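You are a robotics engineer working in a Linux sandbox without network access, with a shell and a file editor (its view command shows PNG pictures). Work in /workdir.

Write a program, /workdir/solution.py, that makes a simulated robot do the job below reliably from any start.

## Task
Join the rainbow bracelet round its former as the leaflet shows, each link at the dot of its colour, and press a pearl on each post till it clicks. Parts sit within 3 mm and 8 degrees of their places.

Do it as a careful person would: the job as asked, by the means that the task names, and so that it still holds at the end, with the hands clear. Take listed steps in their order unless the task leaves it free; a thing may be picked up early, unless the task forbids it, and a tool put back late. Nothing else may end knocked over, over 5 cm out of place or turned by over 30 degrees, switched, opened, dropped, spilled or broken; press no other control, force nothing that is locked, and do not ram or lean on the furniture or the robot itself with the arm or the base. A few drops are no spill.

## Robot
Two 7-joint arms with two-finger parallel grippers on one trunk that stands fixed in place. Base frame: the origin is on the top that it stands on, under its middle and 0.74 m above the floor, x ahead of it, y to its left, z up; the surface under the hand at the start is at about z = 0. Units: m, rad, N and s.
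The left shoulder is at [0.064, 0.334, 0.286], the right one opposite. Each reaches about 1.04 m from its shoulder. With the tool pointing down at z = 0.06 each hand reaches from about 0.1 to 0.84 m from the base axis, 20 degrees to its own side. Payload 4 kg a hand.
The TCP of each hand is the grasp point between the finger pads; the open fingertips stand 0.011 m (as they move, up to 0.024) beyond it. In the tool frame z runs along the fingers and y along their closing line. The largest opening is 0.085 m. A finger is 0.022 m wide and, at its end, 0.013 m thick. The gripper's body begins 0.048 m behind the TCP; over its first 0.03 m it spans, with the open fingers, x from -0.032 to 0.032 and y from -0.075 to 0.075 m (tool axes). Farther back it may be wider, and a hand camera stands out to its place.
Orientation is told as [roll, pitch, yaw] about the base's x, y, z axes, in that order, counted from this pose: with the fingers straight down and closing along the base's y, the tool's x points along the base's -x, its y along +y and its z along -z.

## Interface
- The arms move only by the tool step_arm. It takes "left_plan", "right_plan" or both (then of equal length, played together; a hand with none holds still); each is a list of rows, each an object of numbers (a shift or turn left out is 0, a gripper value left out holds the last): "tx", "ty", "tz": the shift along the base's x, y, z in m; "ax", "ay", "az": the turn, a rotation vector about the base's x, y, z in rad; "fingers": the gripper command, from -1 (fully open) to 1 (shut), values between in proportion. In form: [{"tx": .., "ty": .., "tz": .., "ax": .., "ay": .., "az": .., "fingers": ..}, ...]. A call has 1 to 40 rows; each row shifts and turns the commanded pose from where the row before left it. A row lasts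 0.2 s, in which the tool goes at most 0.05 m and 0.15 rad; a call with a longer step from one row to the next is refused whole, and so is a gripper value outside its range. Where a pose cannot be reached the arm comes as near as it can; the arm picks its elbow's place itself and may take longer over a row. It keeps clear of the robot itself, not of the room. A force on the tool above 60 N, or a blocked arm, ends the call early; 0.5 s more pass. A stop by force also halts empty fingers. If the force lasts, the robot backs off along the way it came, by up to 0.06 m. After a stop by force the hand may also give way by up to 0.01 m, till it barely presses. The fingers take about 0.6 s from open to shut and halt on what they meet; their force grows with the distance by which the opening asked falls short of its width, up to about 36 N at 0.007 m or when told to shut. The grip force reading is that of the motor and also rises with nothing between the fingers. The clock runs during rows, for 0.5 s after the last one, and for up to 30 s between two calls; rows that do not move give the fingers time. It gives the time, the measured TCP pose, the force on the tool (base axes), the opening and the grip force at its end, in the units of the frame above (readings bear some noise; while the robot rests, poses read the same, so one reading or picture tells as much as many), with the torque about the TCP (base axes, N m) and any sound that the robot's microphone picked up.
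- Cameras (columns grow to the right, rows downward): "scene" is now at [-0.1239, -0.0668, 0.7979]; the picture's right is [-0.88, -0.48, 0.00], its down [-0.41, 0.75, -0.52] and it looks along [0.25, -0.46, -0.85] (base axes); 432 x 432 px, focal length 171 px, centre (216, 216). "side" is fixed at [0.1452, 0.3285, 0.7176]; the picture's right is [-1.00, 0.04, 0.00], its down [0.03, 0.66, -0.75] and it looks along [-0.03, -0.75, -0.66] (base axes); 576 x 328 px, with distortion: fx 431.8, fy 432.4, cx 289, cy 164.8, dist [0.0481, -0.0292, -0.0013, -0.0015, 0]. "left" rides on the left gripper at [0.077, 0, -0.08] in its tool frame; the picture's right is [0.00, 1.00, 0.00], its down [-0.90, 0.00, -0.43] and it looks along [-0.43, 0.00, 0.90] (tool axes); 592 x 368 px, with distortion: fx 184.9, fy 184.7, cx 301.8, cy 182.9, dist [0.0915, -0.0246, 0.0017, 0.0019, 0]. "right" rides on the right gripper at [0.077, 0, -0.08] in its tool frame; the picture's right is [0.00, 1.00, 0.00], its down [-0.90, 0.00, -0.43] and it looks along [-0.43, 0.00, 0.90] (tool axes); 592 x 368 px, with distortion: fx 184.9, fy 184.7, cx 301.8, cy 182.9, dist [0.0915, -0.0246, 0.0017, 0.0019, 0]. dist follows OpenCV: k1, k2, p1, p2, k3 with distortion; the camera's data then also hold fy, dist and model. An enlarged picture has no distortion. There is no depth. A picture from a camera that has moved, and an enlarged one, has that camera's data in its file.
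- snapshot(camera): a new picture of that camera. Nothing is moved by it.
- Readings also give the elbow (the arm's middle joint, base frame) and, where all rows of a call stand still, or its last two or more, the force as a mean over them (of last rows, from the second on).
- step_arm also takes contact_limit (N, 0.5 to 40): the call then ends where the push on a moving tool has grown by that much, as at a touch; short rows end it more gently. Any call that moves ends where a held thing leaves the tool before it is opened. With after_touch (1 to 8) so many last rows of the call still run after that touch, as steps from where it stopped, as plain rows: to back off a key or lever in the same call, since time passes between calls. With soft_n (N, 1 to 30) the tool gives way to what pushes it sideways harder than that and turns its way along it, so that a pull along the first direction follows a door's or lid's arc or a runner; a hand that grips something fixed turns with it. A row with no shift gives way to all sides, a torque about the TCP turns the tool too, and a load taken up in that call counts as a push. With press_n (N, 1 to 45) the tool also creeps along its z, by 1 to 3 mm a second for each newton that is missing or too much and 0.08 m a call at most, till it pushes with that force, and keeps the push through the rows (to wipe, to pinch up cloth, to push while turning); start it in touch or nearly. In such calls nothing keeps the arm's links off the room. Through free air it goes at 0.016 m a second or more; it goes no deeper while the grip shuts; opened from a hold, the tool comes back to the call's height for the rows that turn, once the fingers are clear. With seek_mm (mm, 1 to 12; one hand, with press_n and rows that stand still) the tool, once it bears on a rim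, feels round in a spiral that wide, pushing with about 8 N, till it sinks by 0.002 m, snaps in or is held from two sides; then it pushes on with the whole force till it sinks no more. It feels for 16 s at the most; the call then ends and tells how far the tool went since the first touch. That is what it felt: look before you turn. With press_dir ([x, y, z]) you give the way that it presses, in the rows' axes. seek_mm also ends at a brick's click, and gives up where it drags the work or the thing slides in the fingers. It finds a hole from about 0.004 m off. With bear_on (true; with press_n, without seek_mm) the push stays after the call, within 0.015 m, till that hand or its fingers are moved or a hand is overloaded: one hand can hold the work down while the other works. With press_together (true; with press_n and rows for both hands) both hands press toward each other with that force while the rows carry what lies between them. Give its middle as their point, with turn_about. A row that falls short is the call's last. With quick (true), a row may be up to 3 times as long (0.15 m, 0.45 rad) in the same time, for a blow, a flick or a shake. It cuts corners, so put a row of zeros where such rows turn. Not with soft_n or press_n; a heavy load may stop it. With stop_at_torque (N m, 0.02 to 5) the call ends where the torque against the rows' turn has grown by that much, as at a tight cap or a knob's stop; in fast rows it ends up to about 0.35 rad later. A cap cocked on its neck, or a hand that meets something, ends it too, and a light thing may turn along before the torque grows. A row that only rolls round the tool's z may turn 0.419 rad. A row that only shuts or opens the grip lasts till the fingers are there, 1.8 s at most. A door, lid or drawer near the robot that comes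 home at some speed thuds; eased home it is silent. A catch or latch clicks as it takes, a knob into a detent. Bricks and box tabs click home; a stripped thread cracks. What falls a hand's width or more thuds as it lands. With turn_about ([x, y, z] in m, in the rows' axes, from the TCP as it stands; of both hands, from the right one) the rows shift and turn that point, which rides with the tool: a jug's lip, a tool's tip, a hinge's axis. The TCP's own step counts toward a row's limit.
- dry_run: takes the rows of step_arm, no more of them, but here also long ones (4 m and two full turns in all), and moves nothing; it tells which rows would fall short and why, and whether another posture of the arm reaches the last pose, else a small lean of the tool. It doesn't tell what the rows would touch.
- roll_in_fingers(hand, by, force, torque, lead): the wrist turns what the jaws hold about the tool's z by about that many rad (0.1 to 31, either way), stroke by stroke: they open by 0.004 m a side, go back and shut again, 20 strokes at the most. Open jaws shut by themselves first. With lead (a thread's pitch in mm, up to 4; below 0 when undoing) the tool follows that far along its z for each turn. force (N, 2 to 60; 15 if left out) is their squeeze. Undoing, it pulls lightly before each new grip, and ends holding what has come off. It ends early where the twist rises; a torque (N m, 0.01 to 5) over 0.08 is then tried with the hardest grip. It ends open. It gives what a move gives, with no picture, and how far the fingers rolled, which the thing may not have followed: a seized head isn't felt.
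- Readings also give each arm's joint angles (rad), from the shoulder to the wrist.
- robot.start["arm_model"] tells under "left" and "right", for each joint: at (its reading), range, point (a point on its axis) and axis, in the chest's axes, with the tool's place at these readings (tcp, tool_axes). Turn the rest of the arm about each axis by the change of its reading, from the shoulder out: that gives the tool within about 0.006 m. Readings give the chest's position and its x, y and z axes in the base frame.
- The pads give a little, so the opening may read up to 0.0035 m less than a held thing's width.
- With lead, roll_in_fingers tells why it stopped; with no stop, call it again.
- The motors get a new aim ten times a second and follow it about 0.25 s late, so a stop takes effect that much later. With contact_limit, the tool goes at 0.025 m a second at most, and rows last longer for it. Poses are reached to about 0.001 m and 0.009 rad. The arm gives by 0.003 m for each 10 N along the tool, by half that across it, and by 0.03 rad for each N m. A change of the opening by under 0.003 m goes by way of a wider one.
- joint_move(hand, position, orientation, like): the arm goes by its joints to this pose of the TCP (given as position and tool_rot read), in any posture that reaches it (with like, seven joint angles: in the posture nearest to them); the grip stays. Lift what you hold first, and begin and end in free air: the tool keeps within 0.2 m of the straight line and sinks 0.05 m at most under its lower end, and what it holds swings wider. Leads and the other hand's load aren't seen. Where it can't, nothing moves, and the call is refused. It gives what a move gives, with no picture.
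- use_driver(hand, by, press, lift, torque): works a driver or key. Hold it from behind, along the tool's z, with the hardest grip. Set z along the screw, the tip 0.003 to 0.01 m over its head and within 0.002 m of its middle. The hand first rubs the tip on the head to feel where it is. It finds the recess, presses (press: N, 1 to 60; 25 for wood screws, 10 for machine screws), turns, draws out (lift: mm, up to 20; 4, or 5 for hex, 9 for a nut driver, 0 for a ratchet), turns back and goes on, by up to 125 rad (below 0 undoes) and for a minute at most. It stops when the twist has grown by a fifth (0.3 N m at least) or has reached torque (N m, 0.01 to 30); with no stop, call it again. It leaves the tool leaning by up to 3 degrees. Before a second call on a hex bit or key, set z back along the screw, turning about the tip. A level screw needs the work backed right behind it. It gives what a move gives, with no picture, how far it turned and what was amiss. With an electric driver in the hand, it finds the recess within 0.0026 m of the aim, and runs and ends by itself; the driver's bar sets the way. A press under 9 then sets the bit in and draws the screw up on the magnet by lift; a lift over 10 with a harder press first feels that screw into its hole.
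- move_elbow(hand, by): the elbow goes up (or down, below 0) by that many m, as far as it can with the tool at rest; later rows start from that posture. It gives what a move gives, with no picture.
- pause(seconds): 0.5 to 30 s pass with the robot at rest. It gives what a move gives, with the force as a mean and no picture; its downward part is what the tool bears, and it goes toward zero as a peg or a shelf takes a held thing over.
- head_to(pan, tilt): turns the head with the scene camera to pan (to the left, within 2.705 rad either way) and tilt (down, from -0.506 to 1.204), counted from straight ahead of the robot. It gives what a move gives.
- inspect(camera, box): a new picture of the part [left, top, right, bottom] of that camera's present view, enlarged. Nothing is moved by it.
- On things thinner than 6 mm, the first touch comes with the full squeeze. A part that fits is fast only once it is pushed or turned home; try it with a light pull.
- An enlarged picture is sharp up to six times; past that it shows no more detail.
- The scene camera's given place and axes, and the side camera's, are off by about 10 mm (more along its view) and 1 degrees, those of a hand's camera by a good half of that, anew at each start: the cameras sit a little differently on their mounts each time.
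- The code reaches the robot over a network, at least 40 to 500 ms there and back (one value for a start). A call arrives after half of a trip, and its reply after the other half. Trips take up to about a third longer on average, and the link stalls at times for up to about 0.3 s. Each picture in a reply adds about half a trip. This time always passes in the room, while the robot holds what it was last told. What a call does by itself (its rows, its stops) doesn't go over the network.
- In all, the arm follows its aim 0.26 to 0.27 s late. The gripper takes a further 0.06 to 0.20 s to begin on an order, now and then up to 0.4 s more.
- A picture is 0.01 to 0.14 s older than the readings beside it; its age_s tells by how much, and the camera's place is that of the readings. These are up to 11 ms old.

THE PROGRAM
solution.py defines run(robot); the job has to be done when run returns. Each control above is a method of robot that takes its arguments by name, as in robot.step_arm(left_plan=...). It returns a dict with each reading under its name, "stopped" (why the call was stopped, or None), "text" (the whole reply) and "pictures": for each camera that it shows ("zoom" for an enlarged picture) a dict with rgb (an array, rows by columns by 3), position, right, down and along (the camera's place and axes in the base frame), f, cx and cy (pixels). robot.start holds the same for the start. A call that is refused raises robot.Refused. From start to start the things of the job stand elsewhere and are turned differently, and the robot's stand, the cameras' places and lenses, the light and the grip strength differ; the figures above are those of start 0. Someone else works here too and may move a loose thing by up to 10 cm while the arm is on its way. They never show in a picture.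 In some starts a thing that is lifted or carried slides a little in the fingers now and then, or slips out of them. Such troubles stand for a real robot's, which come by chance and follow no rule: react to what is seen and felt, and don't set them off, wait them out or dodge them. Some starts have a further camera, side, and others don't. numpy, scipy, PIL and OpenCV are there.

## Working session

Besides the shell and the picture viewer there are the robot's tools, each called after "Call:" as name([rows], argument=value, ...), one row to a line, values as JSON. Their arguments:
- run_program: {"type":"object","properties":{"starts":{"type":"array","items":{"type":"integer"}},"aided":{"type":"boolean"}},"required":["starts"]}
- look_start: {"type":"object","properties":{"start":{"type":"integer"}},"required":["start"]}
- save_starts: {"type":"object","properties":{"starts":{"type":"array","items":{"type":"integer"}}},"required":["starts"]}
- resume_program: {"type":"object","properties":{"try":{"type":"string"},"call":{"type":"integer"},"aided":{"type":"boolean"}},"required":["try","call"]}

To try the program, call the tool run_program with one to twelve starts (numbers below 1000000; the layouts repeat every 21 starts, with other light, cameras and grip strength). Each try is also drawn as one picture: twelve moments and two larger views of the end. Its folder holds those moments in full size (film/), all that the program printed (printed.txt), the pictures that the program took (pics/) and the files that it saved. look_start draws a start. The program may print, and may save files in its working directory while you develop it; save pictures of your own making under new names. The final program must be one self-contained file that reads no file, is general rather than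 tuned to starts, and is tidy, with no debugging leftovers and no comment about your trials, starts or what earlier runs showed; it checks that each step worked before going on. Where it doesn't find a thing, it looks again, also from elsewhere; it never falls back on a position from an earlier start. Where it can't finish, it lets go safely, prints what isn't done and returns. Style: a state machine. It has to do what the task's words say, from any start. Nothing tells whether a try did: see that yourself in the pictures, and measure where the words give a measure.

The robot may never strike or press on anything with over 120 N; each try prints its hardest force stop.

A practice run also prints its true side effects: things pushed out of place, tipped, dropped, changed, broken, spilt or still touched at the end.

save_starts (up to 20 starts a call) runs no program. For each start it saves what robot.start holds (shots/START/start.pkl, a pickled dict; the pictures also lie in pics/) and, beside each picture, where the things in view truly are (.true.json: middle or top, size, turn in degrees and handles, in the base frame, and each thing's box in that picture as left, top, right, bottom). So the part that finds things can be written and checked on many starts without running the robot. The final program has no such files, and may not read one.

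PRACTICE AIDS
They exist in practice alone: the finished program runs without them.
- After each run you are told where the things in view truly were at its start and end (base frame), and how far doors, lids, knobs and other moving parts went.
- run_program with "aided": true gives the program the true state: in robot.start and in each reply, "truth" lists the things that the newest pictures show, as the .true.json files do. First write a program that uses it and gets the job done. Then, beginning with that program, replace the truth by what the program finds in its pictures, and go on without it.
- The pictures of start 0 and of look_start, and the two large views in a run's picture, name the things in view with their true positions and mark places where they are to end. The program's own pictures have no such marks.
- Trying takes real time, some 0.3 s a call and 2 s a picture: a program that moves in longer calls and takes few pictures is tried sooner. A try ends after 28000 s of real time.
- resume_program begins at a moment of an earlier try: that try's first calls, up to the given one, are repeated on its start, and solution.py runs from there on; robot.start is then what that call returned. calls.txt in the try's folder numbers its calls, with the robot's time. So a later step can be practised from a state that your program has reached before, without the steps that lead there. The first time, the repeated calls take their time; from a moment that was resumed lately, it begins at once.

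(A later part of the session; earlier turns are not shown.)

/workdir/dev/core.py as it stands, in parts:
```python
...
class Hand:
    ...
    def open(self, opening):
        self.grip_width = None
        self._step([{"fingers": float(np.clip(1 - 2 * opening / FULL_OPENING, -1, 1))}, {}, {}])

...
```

Call:
run_program(starts=[160,161,162,163,164,165,166,167,168,169,176,180])

```text
start 160: the program ran to its end; ended at 614 s after 319 calls; force stops 0; side effects: none; picture: runs/042_start160/film.png
truly, at the start (base frame, m): bracelet link middle [0.177, -0.437, 0.011], turned 47.0 degrees; bracelet link middle [0.054, -0.183, 0.015], turned 34.0 degrees; bracelet link middle [0.031, -0.106, 0.011], turned -102.0 degrees; bracelet link middle [0.314, -0.344, 0.015], turned 103.0 degrees; bracelet link middle [0.383, -0.454, 0.011], turned 76.0 degrees; pearl cap middle [0.082, -0.064, 0.011], turned -37.0 degrees; pearl cap middle [0.122, -0.094, 0.011], turned -37.0 degrees; pearl cap middle [0.162, -0.124, 0.011], turned -37.0 degrees; pearl cap middle [0.202, -0.154, 0.011], turned -37.0 degrees; pearl cap middle [0.242, -0.184, 0.011], turned -37.0 degrees; pearl cap middle [0.282, -0.214, 0.011], turned -37.0 degrees; rainbow bracelet leaflet middle [0.406, -0.028, 0.133], turned -48.0 degrees; masking tape roll middle [0.757, -0.233, 0.012], turned -45.0 degrees; sealed paste pot middle [0.813, -0.318, 0.042], turned -45.0 degrees; starter link middle [0.179, -0.245, 0.027], turned 45.0 degrees; felt pearl pad middle [0.182, -0.139, 0.003], turned -37.0 degrees
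truly, at the end (base frame, m): bracelet link middle [0.188, -0.278, 0.023], turned -15.0 degrees; bracelet link middle [0.165, -0.301, 0.027], turned -75.0 degrees; bracelet link middle [0.133, -0.293, 0.023], turned -135.0 degrees; bracelet link middle [0.124, -0.26, 0.027], turned 165.0 degrees; bracelet link middle [0.147, -0.236, 0.023], turned 105.0 degrees; pearl cap middle [0.191, -0.26, 0.039], turned 8.0 degrees; pearl cap middle [0.165, -0.234, 0.039], turned -22.0 degrees; pearl cap middle [0.131, -0.243, 0.039], turned 9.0 degrees; pearl cap middle [0.121, -0.278, 0.039], turned 10.0 degrees; pearl cap middle [0.147, -0.304, 0.039], turned -21.0 degrees; pearl cap middle [0.182, -0.294, 0.039], turned -52.0 degrees; starter link middle [0.18, -0.245, 0.027], turned 45.0 degrees; felt pearl pad middle [0.182, -0.139, 0.003], turned -37.0 degrees; rainbow bracelet leaflet middle [0.406, -0.028, 0.133], turned -48.0 degrees
The bracelet is finished.

start 161: the program ran to its end; ended at 511 s after 285 calls; force stops 0; side effects: none; picture: runs/042_start161/film.png
truly, at the start (base frame, m): bracelet link middle [0.276, -0.33, 0.011], turned 20.0 degrees; bracelet link middle [0.061, -0.095, 0.015], turned 66.0 degrees; bracelet link middle [0.004, -0.123, 0.011], turned -147.0 degrees; bracelet link middle [0.147, -0.387, 0.015], turned 101.0 degrees; bracelet link middle [0.312, -0.481, 0.011], turned 64.0 degrees; pearl cap middle [0.175, -0.036, 0.011], turned -53.0 degrees; pearl cap middle [0.205, -0.076, 0.011], turned -53.0 degrees; pearl cap middle [0.234, -0.116, 0.011], turned -53.0 degrees; pearl cap middle [0.264, -0.156, 0.011], turned -53.0 degrees; pearl cap middle [0.294, -0.196, 0.011], turned -53.0 degrees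; pearl cap middle [0.324, -0.237, 0.011], turned -53.0 degrees; rainbow bracelet leaflet middle [0.336, 0.038, 0.133], turned -48.0 degrees; felt pearl pad middle [0.249, -0.136, 0.003], turned -53.0 degrees; starter link middle [0.179, -0.245, 0.027], turned 45.0 degrees
truly, at the end (base frame, m): bracelet link middle [0.188, -0.278, 0.023], turned -16.0 degrees; bracelet link middle [0.164, -0.301, 0.027], turned -75.0 degrees; bracelet link middle [0.132, -0.293, 0.023], turned -135.0 degrees; bracelet link middle [0.123, -0.26, 0.027], turned 165.0 degrees; bracelet link middle [0.147, -0.236, 0.023], turned 105.0 degrees; pearl cap middle [0.191, -0.26, 0.039], turned -8.0 degrees; pearl cap middle [0.165, -0.234, 0.039], turned -71.0 degrees; pearl cap middle [0.13, -0.243, 0.039], turned -10.0 degrees; pearl cap middle [0.121, -0.278, 0.039], turned 22.0 degrees; pearl cap middle [0.146, -0.304, 0.039], turned -154.0 degrees; pearl cap middle [0.181, -0.294, 0.039], turned -69.0 degrees; starter link middle [0.18, -0.245, 0.027], turned 45.0 degrees; felt pearl pad middle [0.249, -0.136, 0.003], turned -53.0 degrees; rainbow bracelet leaflet middle [0.336, 0.038, 0.133], turned -48.0 degrees
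The bracelet is finished.

start 162: the program ran to its end; ended at 638 s after 303 calls; force stops 0; side effects: none; picture: runs/042_start162/film.png
truly, at the start (base frame, m): bracelet link middle [0.202, -0.447, 0.011], turned -13.0 degrees; bracelet link middle [0.056, -0.174, 0.015], turned 62.0 degrees; bracelet link middle [0.007, -0.233, 0.011], turned -99.0 degrees; bracelet link middle [0.274, -0.378, 0.015], turned 88.0 degrees; bracelet link middle [0.35, -0.468, 0.011], turned 35.0 degrees; pearl cap middle [0.259, -0.205, 0.011], turned -44.0 degrees; pearl cap middle [0.295, -0.24, 0.011], turned -44.0 degrees; pearl cap middle [0.33, -0.275, 0.011], turned -44.0 degrees; rainbow bracelet leaflet middle [0.363, -0.025, 0.133], turned -30.0 degrees; masking tape roll middle [0.757, -0.233, 0.012], turned -45.0 degrees; felt pearl pad middle [0.241, -0.188, 0.003], turned -44.0 degrees; sealed paste pot middle [0.813, -0.318, 0.042], turned -45.0 degrees
truly, at the end (base frame, m): bracelet link middle [0.188, -0.277, 0.023], turned -15.0 degrees; bracelet link middle [0.164, -0.301, 0.027], turned -75.0 degrees; bracelet link middle [0.132, -0.292, 0.023], turned -135.0 degrees; bracelet link middle [0.123, -0.26, 0.027], turned 164.0 degrees; bracelet link middle [0.147, -0.236, 0.023], turned 106.0 degrees; pearl cap middle [0.165, -0.233, 0.039], turned -1.0 degrees; pearl cap middle [0.13, -0.243, 0.039], turned 30.0 degrees; pearl cap middle [0.121, -0.278, 0.039], turned 30.0 degrees; pearl cap middle [0.146, -0.303, 0.039], turned -2.0 degrees; pearl cap middle [0.181, -0.294, 0.039], turned -3.0 degrees; pearl cap middle [0.19, -0.259, 0.039], turned 0.0 degrees; starter link middle [0.179, -0.245, 0.027], turned 45.0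 degrees; felt pearl pad middle [0.241, -0.188, 0.003], turned -44.0 degrees; rainbow bracelet leaflet middle [0.363, -0.025, 0.133], turned -30.0 degrees
The bracelet is finished.

start 163: the program ran to its end; ended at 636 s after 323 calls; force stops 0; side effects: none; picture: runs/042_start163/film.png
truly, at the start (base frame, m): bracelet link middle [0.245, -0.377, 0.011], turned 32.0 degrees; bracelet link middle [0.072, -0.116, 0.015], turned 64.0 degrees; bracelet link middle [0.004, -0.224, 0.011], turned -159.0 degrees; bracelet link middle [0.352, -0.363, 0.015], turned 87.0 degrees; bracelet link middle [0.324, -0.458, 0.011], turned 25.0 degrees; pearl cap middle [0.162, -0.084, 0.011], turned -49.0 degrees; pearl cap middle [0.195, -0.121, 0.011], turned -49.0 degrees; pearl cap middle [0.228, -0.159, 0.011], turned -49.0 degrees; pearl cap middle [0.26, -0.197, 0.011], turned -49.0 degrees; pearl cap middle [0.293, -0.235, 0.011], turned -49.0 degrees; pearl cap middle [0.325, -0.273, 0.011], turned -49.0 degrees; rainbow bracelet leaflet middle [0.445, -0.148, 0.133], turned -48.0 degrees; felt pearl pad middle [0.244, -0.178, 0.003], turned -49.0 degrees; starter link middle [0.179, -0.245, 0.027], turned 45.0 degrees
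truly, at the end (base frame, m): bracelet link middle [0.188, -0.277, 0.023], turned -16.0 degrees; bracelet link middle [0.164, -0.301, 0.027], turned -75.0 degrees; bracelet link middle [0.132, -0.292, 0.023], turned -135.0 degrees; bracelet link middle [0.123, -0.26, 0.027], turned 165.0 degrees; bracelet link middle [0.147, -0.236, 0.023], turned 105.0 degrees; pearl cap middle [0.13, -0.243, 0.039], turned -64.0 degrees; pearl cap middle [0.165, -0.234, 0.039], turned -93.0 degrees; pearl cap middle [0.121, -0.278, 0.039], turned -123.0 degrees; pearl cap middle [0.146, -0.303, 0.039], turned -1.0 degrees; pearl cap middle [0.181, -0.294, 0.039], turned 26.0 degrees; pearl cap middle [0.191, -0.259, 0.039], turned -3.0 degrees; starter link middle [0.18, -0.245, 0.027], turned 46.0 degrees; felt pearl pad middle [0.244, -0.178, 0.003], turned -49.0 degrees; rainbow bracelet leaflet middle [0.445, -0.148, 0.133], turned -48.0 degrees
The bracelet is finished.

start 164: the program ran to its end; ended at 650 s after 343 calls; force stops 0; side effects: none; picture: runs/042_start164/film.png
truly, at the start (base frame, m): bracelet link middle [0.27, -0.406, 0.011], turned -6.0 degrees; bracelet link middle [0.131, -0.154, 0.015], turned 45.0 degrees; bracelet link middle [0.07, -0.17, 0.011], turned -119.0 degrees; bracelet link middle [0.26, -0.323, 0.015], turned 53.0 degrees; bracelet link middle [0.386, -0.408, 0.011], turned 52.0 degrees; pearl cap middle [0.103, -0.032, 0.011], turned -40.0 degrees; pearl cap middle [0.141, -0.064, 0.011], turned -40.0 degrees; pearl cap middle [0.18, -0.097, 0.011], turned -40.0 degrees; pearl cap middle [0.218, -0.129, 0.011], turned -40.0 degrees; pearl cap middle [0.256, -0.161, 0.011], turned -40.0 degrees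; pearl cap middle [0.294, -0.194, 0.011], turned -40.0 degrees; rainbow bracelet leaflet middle [0.43, -0.056, 0.133], turned -33.0 degrees
truly, at the end (base frame, m): bracelet link middle [0.188, -0.277, 0.023], turned -15.0 degrees; bracelet link middle [0.165, -0.301, 0.027], turned -75.0 degrees; bracelet link middle [0.133, -0.292, 0.023], turned -135.0 degrees; bracelet link middle [0.124, -0.26, 0.027], turned 165.0 degrees; bracelet link middle [0.147, -0.236, 0.023], turned 105.0 degrees; pearl cap middle [0.191, -0.26, 0.039], turned 6.0 degrees; pearl cap middle [0.165, -0.234, 0.039], turned 1.0 degrees; pearl cap middle [0.182, -0.294, 0.039], turned 4.0 degrees; pearl cap middle [0.13, -0.243, 0.039], turned 31.0 degrees; pearl cap middle [0.121, -0.278, 0.039], turned 33.0 degrees; pearl cap middle [0.147, -0.303, 0.039], turned 4.0 degrees; starter link middle [0.18, -0.245, 0.027], turned 45.0 degrees; felt pearl pad middle [0.199, -0.113, 0.003], turned -40.0 degrees; rainbow bracelet leaflet middle [0.43, -0.056, 0.133], turned -33.0 degrees
carry: the part has slipped from its grip
The bracelet is finished.

start 165: the program ran to its end; ended at 712 s after 375 calls; force stops 0; side effects: none; picture: runs/042_start165/film.png
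truly, at the start (base frame, m): bracelet link middle [0.143, -0.385, 0.011], turned 21.0 degrees; bracelet link middle [0.079, -0.162, 0.015], turned 33.0 degrees; bracelet link middle [-0.003, -0.251, 0.011], turned -115.0 degrees; bracelet link middle [0.293, -0.375, 0.015], turned 90.0 degrees; bracelet link middle [0.313, -0.473, 0.011], turned 25.0 degrees; pearl cap middle [0.218, -0.154, 0.011], turned -47.0 degrees; pearl cap middle [0.252, -0.19, 0.011], turned -47.0 degrees; pearl cap middle [0.286, -0.227, 0.011], turned -47.0 degrees; pearl cap middle [0.32, -0.264, 0.011], turned -47.0 degrees; pearl cap middle [0.354, -0.301, 0.011], turned -47.0 degrees; pearl cap middle [0.387, -0.338, 0.011], turned -47.0 degrees; rainbow bracelet leaflet middle [0.324, 0.005, 0.133], turned -40.0 degrees; felt pearl pad middle [0.303, -0.246, 0.003], turned -47.0 degrees
truly, at the end (base frame, m): bracelet link middle [0.188, -0.277, 0.023], turned -15.0 degrees; bracelet link middle [0.165, -0.301, 0.027], turned -75.0 degrees; bracelet link middle [0.133, -0.292, 0.023], turned -135.0 degrees; bracelet link middle [0.124, -0.26, 0.027], turned 165.0 degrees; bracelet link middle [0.148, -0.236, 0.023], turned 105.0 degrees; pearl cap middle [0.147, -0.303, 0.039], turned -3.0 degrees; pearl cap middle [0.121, -0.278, 0.039], turned 27.0 degrees; pearl cap middle [0.131, -0.243, 0.039], turned 26.0 degrees; pearl cap middle [0.181, -0.294, 0.039], turned -3.0 degrees; pearl cap middle [0.165, -0.234, 0.039], turned -2.0 degrees; pearl cap middle [0.191, -0.259, 0.039], turned -33.0 degrees; starter link middle [0.18, -0.245, 0.027], turned 45.0 degrees; felt pearl pad middle [0.303, -0.246, 0.003], turned -47.0 degrees; rainbow bracelet leaflet middle [0.324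, 0.005, 0.133], turned -40.0 degrees
carry: the part has slipped from its grip
pick: the fingers did not close on the pearl part as planned
The bracelet is finished.

start 166: the program ran to its end; ended at 590 s after 340 calls; force stops 0; side effects: none; picture: runs/042_start166/film.png
truly, at the start (base frame, m): bracelet link middle [0.158, -0.407, 0.011], turned 42.0 degrees; bracelet link middle [0.043, -0.146, 0.015], turned 22.0 degrees; bracelet link middle [0.029, -0.244, 0.011], turned -110.0 degrees; bracelet link middle [0.254, -0.357, 0.015], turned 64.0 degrees; bracelet link middle [0.231, -0.432, 0.011], turned 43.0 degrees; pearl cap middle [0.128, -0.059, 0.011], turned -46.0 degrees; pearl cap middle [0.162, -0.096, 0.011], turned -46.0 degrees; pearl cap middle [0.197, -0.132, 0.011], turned -46.0 degrees; pearl cap middle [0.231, -0.168, 0.011], turned -46.0 degrees; pearl cap middle [0.266, -0.204, 0.011], turned -46.0 degrees; pearl cap middle [0.3, -0.24, 0.011], turned -46.0 degrees; rainbow bracelet leaflet middle [0.44, -0.128, 0.133], turned -39.0 degrees; felt pearl pad middle [0.214, -0.15, 0.003], turned -46.0 degrees; starter link middle [0.179, -0.245, 0.027], turned 45.0 degrees
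truly, at the end (base frame, m): bracelet link middle [0.188, -0.278, 0.023], turned -15.0 degrees; bracelet link middle [0.164, -0.301, 0.027], turned -76.0 degrees; bracelet link middle [0.132, -0.293, 0.023], turned -135.0 degrees; bracelet link middle [0.123, -0.26, 0.027], turned 166.0 degrees; bracelet link middle [0.147, -0.237, 0.023], turned 104.0 degrees; pearl cap middle [0.191, -0.26, 0.039], turned -1.0 degrees; pearl cap middle [0.165, -0.234, 0.039], turned -61.0 degrees; pearl cap middle [0.13, -0.243, 0.039], turned 60.0 degrees; pearl cap middle [0.121, -0.278, 0.039], turned 29.0 degrees; pearl cap middle [0.146, -0.303, 0.039], turned -32.0 degrees; pearl cap middle [0.181, -0.295, 0.039], turned -63.0 degrees; starter link middle [0.179, -0.245, 0.027], turned 45.0 degrees; felt pearl pad middle [0.214, -0.15, 0.003], turned -46.0 degrees; rainbow bracelet leaflet middle [0.44, -0.128, 0.133], turned -39.0 degrees
The bracelet is finished.

start 167: the program ran to its end; ended at 832 s after 374 calls; force stops 0; side effects: none; picture: runs/042_start167/film.png
truly, at the start (base frame, m): bracelet link middle [0.206, -0.489, 0.011], turned 32.0 degrees; bracelet link middle [0.132, -0.195, 0.015], turned 55.0 degrees; bracelet link middle [-0.005, -0.222, 0.011], turned -115.0 degrees; bracelet link middle [0.304, -0.385, 0.015], turned 95.0 degrees; bracelet link middle [0.424, -0.474, 0.011], turned 45.0 degrees; pearl cap middle [0.204, -0.162, 0.011], turned -43.0 degrees; pearl cap middle [0.24, -0.196, 0.011], turned -43.0 degrees; pearl cap middle [0.277, -0.231, 0.011], turned -43.0 degrees; pearl cap middle [0.313, -0.265, 0.011], turned -43.0 degrees; pearl cap middle [0.349, -0.299, 0.011], turned -43.0 degrees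; pearl cap middle [0.386, -0.334, 0.011], turned -43.0 degrees; rainbow bracelet leaflet middle [0.45, -0.151, 0.133], turned -53.0 degrees
truly, at the end (base frame, m): bracelet link middle [0.188, -0.348, 0.023], turned -15.0 degrees; bracelet link middle [0.164, -0.372, 0.027], turned -74.0 degrees; bracelet link middle [0.132, -0.363, 0.023], turned -136.0 degrees; bracelet link middle [0.123, -0.331, 0.027], turned 166.0 degrees; bracelet link middle [0.147, -0.307, 0.023], turned 104.0 degrees; pearl cap middle [0.191, -0.33, 0.039], turned -2.0 degrees; pearl cap middle [0.165, -0.305, 0.039], turned -29.0 degrees; pearl cap middle [0.146, -0.375, 0.039], turned -148.0 degrees; pearl cap middle [0.121, -0.349, 0.039], turned -27.0 degrees; pearl cap middle [0.13, -0.314, 0.039], turned -179.0 degrees; pearl cap middle [0.181, -0.365, 0.039], turned -89.0 degrees; starter link middle [0.18, -0.316, 0.027], turned 45.0 degrees; felt pearl pad middle [0.295, -0.248, 0.003], turned -43.0 degrees; rainbow bracelet leaflet middle [0.45, -0.151, 0.133], turned -53.0 degrees
The bracelet is finished.

start 168: the program ran to its end; ended at 593 s after 313 calls; force stops 0; side effects: none; picture: runs/042_start168/film.png
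truly, at the start (base frame, m): bracelet link middle [0.158, -0.429, 0.011], turned 25.0 degrees; bracelet link middle [0.068, -0.135, 0.015], turned 50.0 degrees; bracelet link middle [0.0, -0.224, 0.011], turned -110.0 degrees; bracelet link middle [0.265, -0.351, 0.015], turned 58.0 degrees; bracelet link middle [0.217, -0.409, 0.011], turned 68.0 degrees; pearl cap middle [0.16, -0.117, 0.011], turned -47.0 degrees; pearl cap middle [0.194, -0.153, 0.011], turned -47.0 degrees; pearl cap middle [0.228, -0.19, 0.011], turned -47.0 degrees; pearl cap middle [0.262, -0.227, 0.011], turned -47.0 degrees; pearl cap middle [0.296, -0.264, 0.011], turned -47.0 degrees; pearl cap middle [0.33, -0.3, 0.011], turned -47.0 degrees; rainbow bracelet leaflet middle [0.358, -0.017, 0.133], turned -28.0 degrees; felt pearl pad middle [0.245, -0.209, 0.003], turned -47.0 degrees; starter link middle [0.179, -0.245, 0.027], turned 45.0 degrees
truly, at the end (base frame, m): bracelet link middle [0.188, -0.278, 0.023], turned -16.0 degrees; bracelet link middle [0.164, -0.302, 0.027], turned -75.0 degrees; bracelet link middle [0.132, -0.293, 0.023], turned -135.0 degrees; bracelet link middle [0.123, -0.26, 0.027], turned 166.0 degrees; bracelet link middle [0.147, -0.236, 0.023], turned 105.0 degrees; pearl cap middle [0.165, -0.234, 0.039], turned -63.0 degrees; pearl cap middle [0.13, -0.243, 0.039], turned -35.0 degrees; pearl cap middle [0.121, -0.278, 0.039], turned -1.0 degrees; pearl cap middle [0.146, -0.304, 0.039], turned -33.0 degrees; pearl cap middle [0.181, -0.295, 0.039], turned -28.0 degrees; pearl cap middle [0.191, -0.259, 0.039], turned -61.0 degrees; starter link middle [0.18, -0.245, 0.027], turned 45.0 degrees; felt pearl pad middle [0.245, -0.209, 0.003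], turned -47.0 degrees; rainbow bracelet leaflet middle [0.358, -0.017, 0.133], turned -28.0 degrees
The bracelet is finished.

start 169: the program ran to its end; ended at 628 s after 336 calls; force stops 0; side effects: none; picture: runs/042_start169/film.png
truly, at the start (base frame, m): bracelet link middle [0.169, -0.389, 0.011], turned 9.0 degrees; bracelet link middle [0.074, -0.12, 0.015], turned 90.0 degrees; bracelet link middle [0.035, -0.235, 0.011], turned -132.0 degrees; bracelet link middle [0.251, -0.315, 0.015], turned 83.0 degrees; bracelet link middle [0.261, -0.399, 0.011], turned 50.0 degrees; pearl cap middle [0.151, -0.103, 0.011], turned -42.0 degrees; pearl cap middle [0.189, -0.136, 0.011], turned -42.0 degrees; pearl cap middle [0.226, -0.169, 0.011], turned -42.0 degrees; pearl cap middle [0.263, -0.202, 0.011], turned -42.0 degrees; pearl cap middle [0.301, -0.236, 0.011], turned -42.0 degrees; pearl cap middle [0.338, -0.269, 0.011], turned -42.0 degrees; rainbow bracelet leaflet middle [0.312, 0.043, 0.133], turned -31.0 degrees; felt pearl pad middle [0.245, -0.186, 0.003], turned -42.0 degrees
truly, at the end (base frame, m): bracelet link middle [0.188, -0.277, 0.023], turned -15.0 degrees; bracelet link middle [0.164, -0.301, 0.027], turned -75.0 degrees; bracelet link middle [0.132, -0.292, 0.023], turned -135.0 degrees; bracelet link middle [0.123, -0.26, 0.027], turned 165.0 degrees; bracelet link middle [0.147, -0.236, 0.023], turned 105.0 degrees; pearl cap middle [0.165, -0.234, 0.039], turned -25.0 degrees; pearl cap middle [0.13, -0.243, 0.039], turned 4.0 degrees; pearl cap middle [0.121, -0.278, 0.039], turned 4.0 degrees; pearl cap middle [0.146, -0.303, 0.039], turned -26.0 degrees; pearl cap middle [0.181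, -0.294, 0.039], turned -26.0 degrees; pearl cap middle [0.191, -0.259, 0.039], turned -26.0 degrees; starter link middle [0.179, -0.245, 0.027], turned 46.0 degrees; felt pearl pad middle [0.245, -0.186, 0.003], turned -42.0 degrees; rainbow bracelet leaflet middle [0.312, 0.043, 0.133], turned -31.0 degrees
The bracelet is finished.

start 176: the program ran to its end; ended at 490 s after 271 calls; force stops 0; side effects: none; picture: runs/042_start176/film.png
truly, at the start (base frame, m): bracelet link middle [0.457, 0.209, 0.011], turned 178.0 degrees; bracelet link middle [0.315, -0.125, 0.015], turned -179.0 degrees; bracelet link middle [0.401, -0.164, 0.011], turned 24.0 degrees; bracelet link middle [0.406, 0.191, 0.015], turned -137.0 degrees; bracelet link middle [0.423, 0.285, 0.011], turned -145.0 degrees; pearl cap middle [0.317, -0.038, 0.011], turned 91.0 degrees; pearl cap middle [0.316, 0.012, 0.011], turned 91.0 degrees; pearl cap middle [0.315, 0.062, 0.011], turned 91.0 degrees; pearl cap middle [0.314, 0.112, 0.011], turned 91.0 degrees; pearl cap middle [0.313, 0.162, 0.011], turned 91.0 degrees; pearl cap middle [0.312, 0.212, 0.011], turned 91.0 degrees; starter link middle [0.396, 0.05, 0.027], turned -180.0 degrees; rainbow bracelet leaflet middle [0.169, -0.023, 0.133], turned 89.0 degrees; felt pearl pad middle [0.315, 0.087, 0.003], turned 91.0 degrees
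truly, at the end (base frame, m): bracelet link middle [0.413, 0.08, 0.023], turned 120.0 degrees; bracelet link middle [0.447, 0.08, 0.027], turned 60.0 degrees; bracelet link middle [0.464, 0.051, 0.023], turned 1.0 degrees; bracelet link middle [0.447, 0.021, 0.027], turned -59.0 degrees; bracelet link middle [0.414, 0.021, 0.023], turned -120.0 degrees; pearl cap middle [0.43, 0.014, 0.039], turned 92.0 degrees; pearl cap middle [0.399, 0.032, 0.039], turned 32.0 degrees; pearl cap middle [0.399, 0.068, 0.039], turned 91.0 degrees; pearl cap middle [0.43, 0.086, 0.039], turned 91.0 degrees; pearl cap middle [0.461, 0.068, 0.039], turned 31.0 degrees; pearl cap middle [0.461, 0.033, 0.039], turned 98.0 degrees; starter link middle [0.397, 0.05, 0.027], turned -179.0 degrees; rainbow bracelet leaflet middle [0.169, -0.023, 0.133], turned 89.0 degrees; felt pearl pad middle [0.315, 0.087, 0.003], turned 91.0 degrees; sealed paste pot middle [0.0, 0.55, 0.042], turned 90.0 degrees; masking tape roll middle [-0.02, 0.45, 0.012], turned 90.0 degrees
The bracelet is finished.

start 180: the program ran to its end; ended at 818 s after 376 calls; force stops 0; side effects: none; picture: runs/042_start180/film.png
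truly, at the start (base frame, m): bracelet link middle [0.222, -0.489, 0.011], turned 50.0 degrees; bracelet link middle [0.116, -0.152, 0.015], turned 72.0 degrees; bracelet link middle [0.11, -0.214, 0.011], turned -135.0 degrees; bracelet link middle [0.101, -0.43, 0.015], turned 83.0 degrees; bracelet link middle [0.327, -0.564, 0.011], turned 64.0 degrees; pearl cap middle [0.246, -0.218, 0.011], turned -58.0 degrees; pearl cap middle [0.272, -0.26, 0.011], turned -58.0 degrees; pearl cap middle [0.299, -0.303, 0.011], turned -58.0 degrees; pearl cap middle [0.325, -0.345, 0.011], turned -58.0 degrees; pearl cap middle [0.352, -0.387, 0.011], turned -58.0 degrees; pearl cap middle [0.379, -0.43, 0.011], turned -58.0 degrees; rainbow bracelet leaflet middle [0.392, -0.081, 0.133], turned -40.0 degrees; felt pearl pad middle [0.312, -0.324, 0.003], turned -58.0 degrees
truly, at the end (base frame, m): bracelet link middle [0.188, -0.349, 0.023], turned -14.0 degrees; bracelet link middle [0.164, -0.372, 0.027], turned -75.0 degrees; bracelet link middle [0.132, -0.363, 0.023], turned -135.0 degrees; bracelet link middle [0.123, -0.331, 0.027], turned 166.0 degrees; bracelet link middle [0.147, -0.307, 0.023], turned 104.0 degrees; pearl cap middle [0.165, -0.305, 0.039], turned -43.0 degrees; pearl cap middle [0.146, -0.374, 0.039], turned -164.0 degrees; pearl cap middle [0.121, -0.349, 0.039], turned -69.0 degrees; pearl cap middle [0.19, -0.331, 0.039], turned -72.0 degrees; pearl cap middle [0.181, -0.365, 0.039], turned -73.0 degrees; pearl cap middle [0.13, -0.314, 0.039], turned -161.0 degrees; starter link middle [0.179, -0.316, 0.027], turned 45.0 degrees; felt pearl pad middle [0.312, -0.324, 0.003], turned -58.0 degrees; rainbow bracelet leaflet middle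 [0.392, -0.081, 0.133], turned -40.0 degrees
The bracelet is finished.
```

View /workdir/runs/042_start180/film.png

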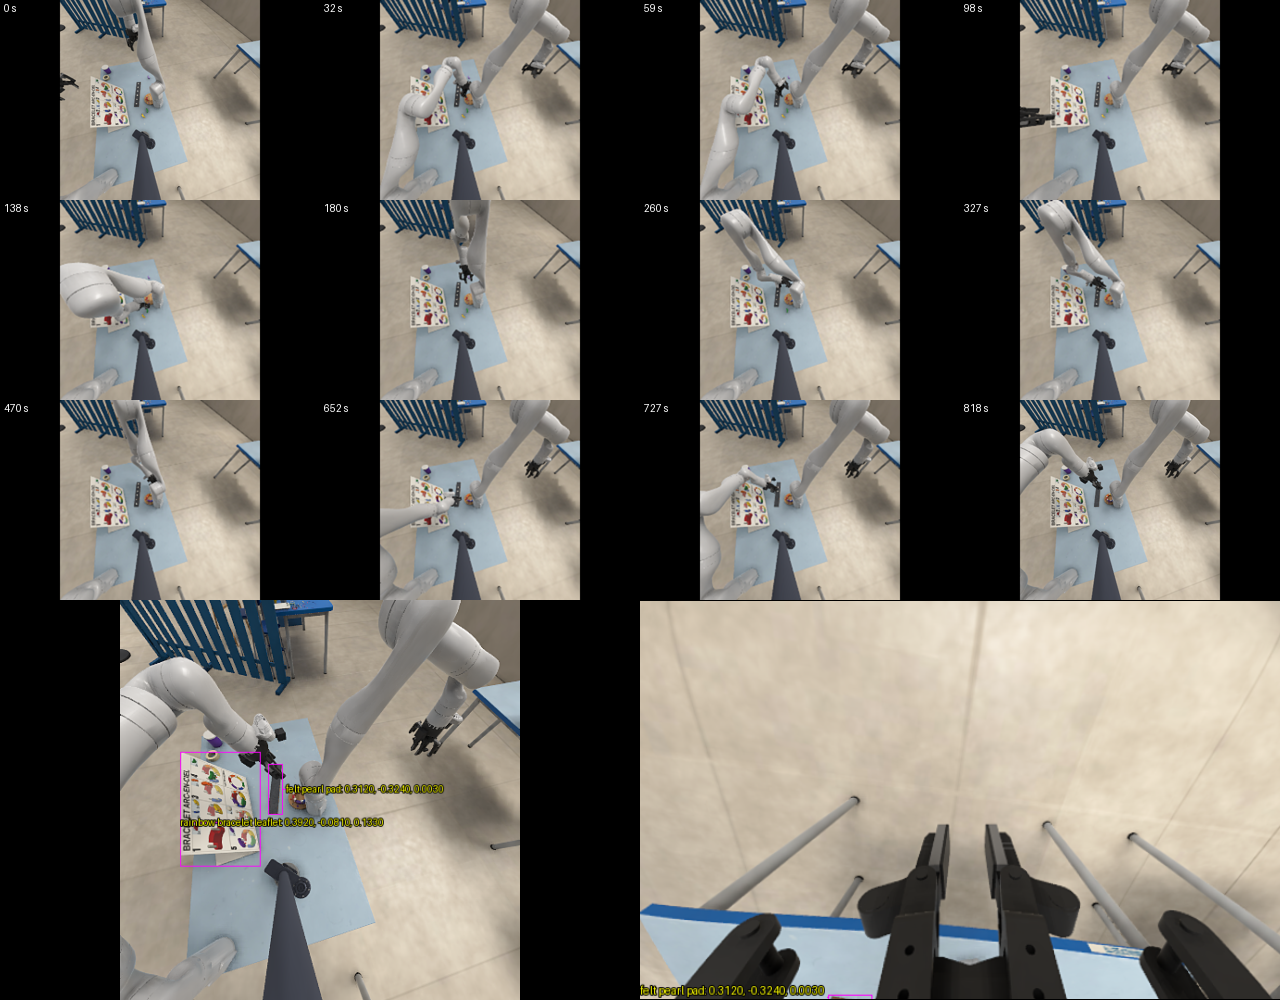

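```bash
cd /workdir; ls runs/042_start180 runs/042_start180/film; awk 'length>120 {print FILENAME": "FNR": "length}' dev/src/*.py | awk -F: '{c[$1]++} END {for (k in c) print k, c[k]}'; awk 'length>125' solution.py | wc -l
```

```text
runs/042_start180:
calls.txt
film
film.png
pics
printed.txt
solution.py

runs/042_start180/film:
00_0s.png
01_32s.png
02_59s.png
03_98s.png
04_138s.png
05_180s.png
06_260s.png
07_327s.png
08_470s.png
09_652s.png
10_727s.png
11_818s.png
dev/src/50_planner.py 28
dev/src/20_vision.py 8
dev/src/60_job.py 13
dev/src/25_arm.py 2
dev/src/22_finding.py 11
dev/src/55_lookout.py 11
dev/src/10_base.py 6
dev/src/30_hand.py 3
dev/src/40_scene.py 4
48
```

```bash
cd /workdir && python3 - <<'E'
import glob,os
from PIL import Image
ims=[]
for s in (160,164,165,167,176,180):
    fs=sorted(glob.glob(f'runs/042_start{s}/pics/*.png'))
    z=[f for f in fs if 'zoom' in f] or fs
    print(s,len(fs),z[-1],Image.open(z[-1]).size)
    ims.append(Image.open(z[-1]).convert('RGB').resize((420,420)))
W=Image.new('RGB',(1260,840))
for i,m in enumerate(ims): W.paste(m,((i%3)*420,(i//3)*420))
W.save('my/final042.png')
E
```

```text
160 80 runs/042_start160/pics/363_zoom.png (592, 373)
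164 96 runs/042_start164/pics/387_zoom.png (592, 373)
165 101 runs/042_start165/pics/423_zoom.png (592, 373)
167 102 runs/042_start167/pics/420_zoom.png (592, 373)
176 75 runs/042_start176/pics/311_zoom.png (592, 373)
180 95 runs/042_start180/pics/421_zoom.png (592, 373)
```

View /workdir/my/final042.png

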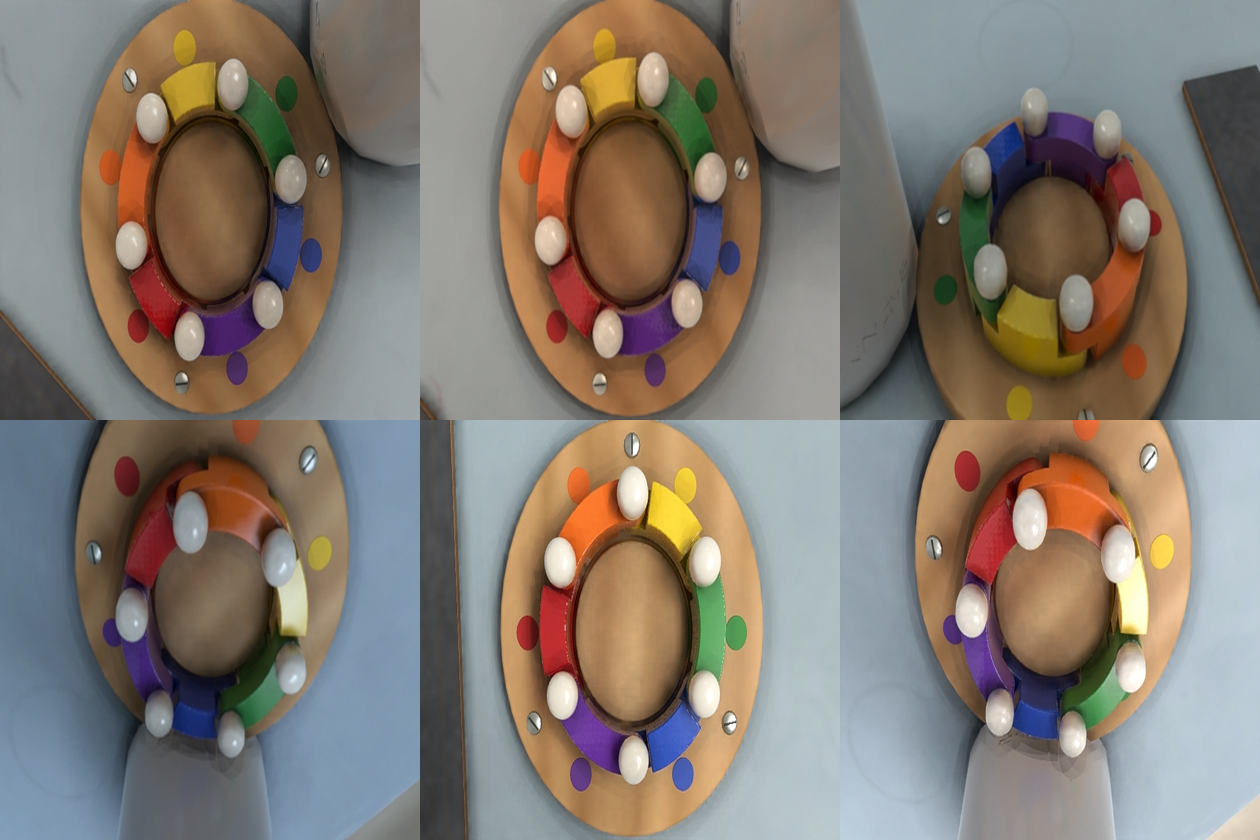

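```bash
cd /workdir && cp -r dev/hist/src_041 /tmp/src_041_chk 2>/dev/null; cp -r dev/src dev/hist/src_042; for f in dev/src/*.py; do awk -v f=$(basename $f) 'length>120 {print substr(f,1,2)":"FNR":"$0}' $f; done
```

```text
10:170:        across = Grip([1, 0, 0], [3.6 * MM, 0, LINK_HEIGHT], 14.4 * MM, 8.5 * MM, 0.5 * has_posts, SHIFTED + ((0, 6.5),))
10:187:                curves += [self._on_arc(radius, side * np.linspace(BODY_ANGLE, 30 * DEG, 7), z) for radius in self.radii]
10:190:            curves += [self._on_arc(radius, side * BODY_ANGLE, np.linspace(step_end, TAB_HEIGHT, 9)) for radius in self.radii]
10:230:        curves += [self._on_arc(self.radii[1], angle, np.linspace(0, LINK_HEIGHT, 17) if abs(angle) < BODY_ANGLE else np.linspace(*self.tab, 9))
10:234:                       for angle in grazes(joint, LINK_HALF_WIDTH) if abs(wrap(angle * np.sign(joint[1]) - 120 * DEG)) < 90 * DEG]
10:263:        return cylinder_distance(points, np.zeros(2), PEARL_RADIUS - rounding, rounding, PEARL_HEIGHT - rounding) - rounding
20:75:            self._hsv = cv2.cvtColor(cv2.GaussianBlur(self.rgb.astype(np.float32) / 255, (0, 0), 0.6), cv2.COLOR_RGB2HSV)
20:84:        return (((hue - first) % 360 <= (last - first) % 360) & (sat > saturation) & (sat * value > 0.06)).astype(np.uint8)
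20:146:    nearby = [None if kind == "pearl" else cv2.dilate(view.mask(kind, pale=True), np.ones((7, 7), np.uint8)).astype(np.float32)
20:168:                pixels, normals, offsets, weights, usable = match_edges(view, points, tangents @ current[:3, :3].T, width, allowed)
20:179:        inner = [view.project(apply(current, 0.7 * points + 0.3 * shape.middle)) for view, (points, _, _) in zip(views, outlines)]
20:242:        return np.concatenate([view.project(places[k]) - pixel for view, dots in sightings for k, pixel in dots.items()] + [prior(x)])
20:257:            pixels, normals, offsets, weights, _ = match_edges(view, apply(former, rims), tangents @ former[:3, :3].T, spread)
20:258:            targets.append((pixels + normals * offsets[:, None], normals, (weights > 0.4) & np.repeat([k in dots for k in range(6)], 24)))
22:8:    patches = [(area * plane_area(view, centre, DISC_HEIGHT) / (np.pi * DISC_RADIUS ** 2), view.on_plane(centre, DISC_HEIGHT))
22:18:    pixels = view.project(centre * [1, 1, 0] + polar(np.linspace(0.08, 0.2, 6)[:, None], np.arange(60) * 6 * DEG)).reshape(-1, 2)
22:19:    samples = View.sample(np.dstack([tint, logs[..., 1]]), pixels[view.contains(pixels)] if view.contains(pixels).any() else pixels)
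22:28:        return np.stack([np.maximum(up, 0) * np.tan(LEAFLET_LEAN) + np.minimum(up, 0), across, np.maximum(up, 0)], -1).reshape(-1, 3)
22:41:            total += facing * (View.sample(within, view.project(inner)).sum(1) + View.sample(beside, view.project(outer)).sum(1))
22:48:        ink = cv2.blur(np.max([view.mask(colour) for colour in ("red", "green", "yellow", "purple")], 0).astype(np.float32), (15, 15))
22:62:    patches = [(area * plane_area(view, centre, LINK_HEIGHT / 2) / (650 * MM ** 2), centre) for centre, area, _ in blobs(mask, 5)]
22:104:    """The best fit of a pearl near that middle: on one of its ends, on its side, on its dome, or leaning in a corner."""
22:137:    across = np.vstack([np.eye(3) - np.outer(ray, ray) for view, centre, _, _ in patches for ray in [view.rays(centre)]])
22:173:    """The best fit of a link near where it is expected: as expected, at rest on one of the floors, or leaning on something."""
22:179:    fits += [fit_shape(views, colour, guess, ANYHOW, WIDEST_SEARCH, others) for guess in leaning_guesses(views, colour, middle)]
25:19:        self.foot, self.shoulder = np.array([x + 4.2 * MM, y + np.copysign(3 * MM, y), 0]), np.array([x, y, frames[1][2, 3]])
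25:65:        cost = (3 * np.maximum(0.45 - self.slack(joints), 0).sum(1) + 0.4 * np.abs(joints[:, 2]) + 0.1 * np.abs(joints[:, 4])
30:43:                               (0, 0, -0.088, 0.043), (0, 0, -0.115, 0.043), (0.08, 0, -0.09, 0.022), (0.055, 0.028, -0.145, 0.025)])
30:65:    boxes = np.array([[[-PAD_HALF_WIDTH, opening / 2 + 0.3 * MM, reach - 0.06], [PAD_HALF_WIDTH, opening / 2 + FINGER_THICKNESS, reach]],
30:90:        self.arm = Arm(robot.start["arm_model"][side], pose(readings["chest position"], np.array(readings["chest axes"]).T))
40:108:                     cylinder_distance(points, hand.arm.shoulder, 0.039, 0, 0.05), norm(points - hand.arm.shoulder) - 0.06,
40:126:        return box_distance(apply(inverse(self.felt), points), np.zeros(3), np.array([FELT_LENGTH / 2, FELT_WIDTH / 2, FELT_HEIGHT]))
40:129:        """To the table, the former and the parts within reach of the points; to the felt, unless the part left out is on it."""
40:173:        gaps = np.minimum(self.tall_distance(points, hand) - radii, self.headroom(points) - np.maximum(radii - KEEP_OFF, 0))
50:9:TOUCH_LEANS, TOUCH_OFFSETS = np.outer((-1, 1), (1, 7.5, 15, 22.5, 30, 37.5)).ravel() * DEG, np.array([0, 4, 7, 8.5]) * MM
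50:41:                options.append((corner - axes @ [sign * PAD_HALF_WIDTH, 0, reach], 0.12 * (abs(aside) + higher * max(higher, 2))))
50:49:                if upright or shape.distance(apply(inverse(held), hand_surface(grip.width + 3 * MM)[0])).min() > 1.1 * MM:
50:50:                    yield Hold(grip, tool, held, grip.cost + cost + 0.4 * abs(lean + 25 * DEG) + 5 * max(abs(closing[2]) - 0.3, 0))
50:79:        """The pose, or one close beside it, in which hand and load are well off the tall things, also with that opening."""
50:102:        """The poses that lead from a working pose to where the hand may travel: so far straight up, then to more room."""
50:107:        """For each pose the posture a little over it, its cost, and the arm's gap; poses that are much alike share them."""
50:128:            tall[chosen] = np.minimum(tall[chosen], self.scene.tall_gaps(hand, raised(tools[chosen], height), width + more))
50:133:            low[chosen] = np.minimum(low[chosen], self.scene.low_gaps(raised(tools[chosen], height), width + play, part))
50:142:            cost += 1.5 * (norm(tools[:, :3, 3] - tool[:3, 3]) < 20 * MM) * (np.abs(tools - tool)[:, :3, :3].max((1, 2)) < 0.25)
50:151:        costs, postures = self.assess(hand, part, np.array(tools), np.array([grip.width for grip in grips]), PLAY, np.array(costs))
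50:153:        return [hold._replace(cost=cost, joints=joints) for hold, cost, joints in zip(options, costs, postures) if np.isfinite(cost)]
50:161:        widths, starts = (np.repeat(values, len(goals), 0) for values in zip(*[(hold.grip.width, hold.joints) for hold in grasps]))
50:175:        costs = self.assess(hand, part, np.array(tools), np.array([grip.width for grip in grips]), PLAY, np.array(costs))[0]
50:195:        rolls += [(90 * DEG, 6), (105 * DEG, 6.3)] + [(np.pi, 15 + 3 * part.stopovers)] * int(tilt(part.pose) > 150 * DEG)
50:199:                hold = min(holds(shape, lying), key=lambda hold: hold.cost + 5 * abs(hold.held[2, 2] + np.cos(roll - 50 * DEG)))
50:207:        return [Goal(resting(part.shape, pose(spot) @ turn(z=yaw) @ shift(*-part.middle) @ part.pose, spot[2]), 5 * MM, 0.0, False)
50:225:                    yield self.transfer(first, part, grasps(first, part), stopovers), CHANGE_COST * changes + 0.5 + 2 * part.stopovers
50:228:                    yield self.transfer(hand, part, grasps(hand, part), self.rightings(hand, part)), CHANGE_COST * (hand is not hands[0])
50:254:                costs, joints = self.assess(hand, part, moved, np.zeros(len(tools)), 0.0, costs, LEAST_GAP * strokes.any())
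50:258:        return min((option for option in options if np.isfinite(option.cost)), key=lambda option: option.cost, default=None)
50:301:        """Level ways (of these lengths in mm) for a part in a corner, with the room that it gains on each; the best first."""
50:306:        round_about = part.middle + 3 * MM * UP + polar(part.shape.radius + np.array([5, 12, 20])[:, None] * MM, YAWS).reshape(-1, 3)
50:315:        tools = np.array([pose(target, tool_axes(yaw, lean)) @ shift(*-(hand.camera_on_tool[:3, 3] + ray * distance * farther))
50:321:        cost += 6 * hidden + [(0.8 + 3 * slant) * abs(lean + 18 * DEG + slant) + 3 * (farther - 1) for _, lean, farther in turns]
50:324:            cost += 4 * np.maximum(1 - Rotation.from_matrix(tools[:, :3, :3] @ tool[:3, :3].T).magnitude() / (70 * DEG), 0)
50:348:                                                              [np.zeros(3), *polar([0.06, 0.14] * 4, np.arange(8) * 45 * DEG)]):
50:374:                        for joints in np.linspace(nodes[m], nodes[n], int(max(turns[m, n] / 1.6, moves[m, n] / 0.22)) + 2)[1:]]
55:7:    return fit.score > STANDING_FIT and hole_evidence([view], pearl_at(apply(fit.pose, PEARL.middle), 0.0, np.pi)) < 0.05
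55:71:        """Look for all parts whose places aren't known, ever farther afield; tell whether one of those wanted is found."""
55:83:                if scene.missing(kind) and len(examined) < 6 and all(norm(point - other) > 12 * MM for other in examined):
55:93:        known = np.array([part.middle for part in scene.known_parts if part.kind == kind] + list(dot_places(scene.former)))
55:101:        """Note the bare table and the parts that stand in sight; return what may be a fallen part: score, kind, pose."""
55:126:        """The fit of a part that is seen near a point, and whether it plainly stands upright: on the table, a pearl on the felt."""
55:134:            fit = fit_shape([view], kind, pearl_at(view.on_plane(view.project(point), floor + PEARL.middle[2])), ON_LEVEL_GROUND)
55:143:        """Find out from above and from two sides how a part lies near a pose; if it isn't there, its place is unknown."""
55:153:        views += [hand.look(point, 0.08) for _ in self.views_round(hand, point, (0.2, 0.2), 0.02, 42 * DEG, [hand.pose])]
55:154:        misses = [np.min([np.full(len(line), 6 * MM)] + [view.off_sight(line, spot) for spot in self.spots(hand, view, part.kind)[:8]], 0)
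55:188:            fit = fit_shape([view], part.kind, start, ACROSS_SIGHT, WIDEST_SEARCH, axes=np.c_[across, np.cross(sight, across), sight])
60:37:        left = [step.name for step in self.open_steps()] if self.scene.former is not None else ["the former wasn't found"]
60:52:        posts = sorted(enumerate(pearl_seats(former), 1), key=lambda post: self.scene.tall_distance(post[1][:3, 3]).round(2))
60:65:        return [step for step in self.steps() if not any(part.clicked or step.kind != "pearl" for part in self.seated_in(step))]
60:80:                    + [Goal(seat @ turn(z=tightest + yaw) @ turn(x=roll, y=-askew), 4 * MM, 1 + 6 * np.hypot(roll, askew), True)
60:81:                       for yaw, roll, askew in itertools.product(*np.array([(-4, 0, 4), (-5, 0, 5), (10, 12.5, 15)]) * DEG)])
60:84:            gaps = self.scene.tall_distance(carried(raised(np.array(places), OVER_PINS), POST_LINK.corners)).min(1) - LOAD_MARGIN
60:85:            return [Goal(place, 0.0, 9 * tilt(place) + 3 * np.exp(-gap / (1.5 * MM)), True) for place, gap in zip(places, gaps)]
60:183:        if norm(parts[0].middle - self.scene.centre) < DISC_RADIUS and self.attempts[self.step.name] < MOST_ATTEMPTS / 2:
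60:189:            self.transfer = next(filter(None, (self.planner.rescue(self.hands, part) for part in parts[:1] + crowd)), None)
60:250:            self.lookout.measure_seated(self.bracelet_views + [view], [scene.links[colour] for colour in POST_COLOURS], ON_PINS)
60:371:        """Look at the bracelet from two sides. What isn't in its seat counts as a loose part; a high pearl hasn't clicked."""
60:374:        self.bracelet_views = [hand.look(centre, 0.12) for _ in self.lookout.views_round(hand, centre, (0.19, 0.19), 0.05)]
60:383:        """After a step that failed: go on with what is still held, or get the fingers free and look at everything anew."""
```

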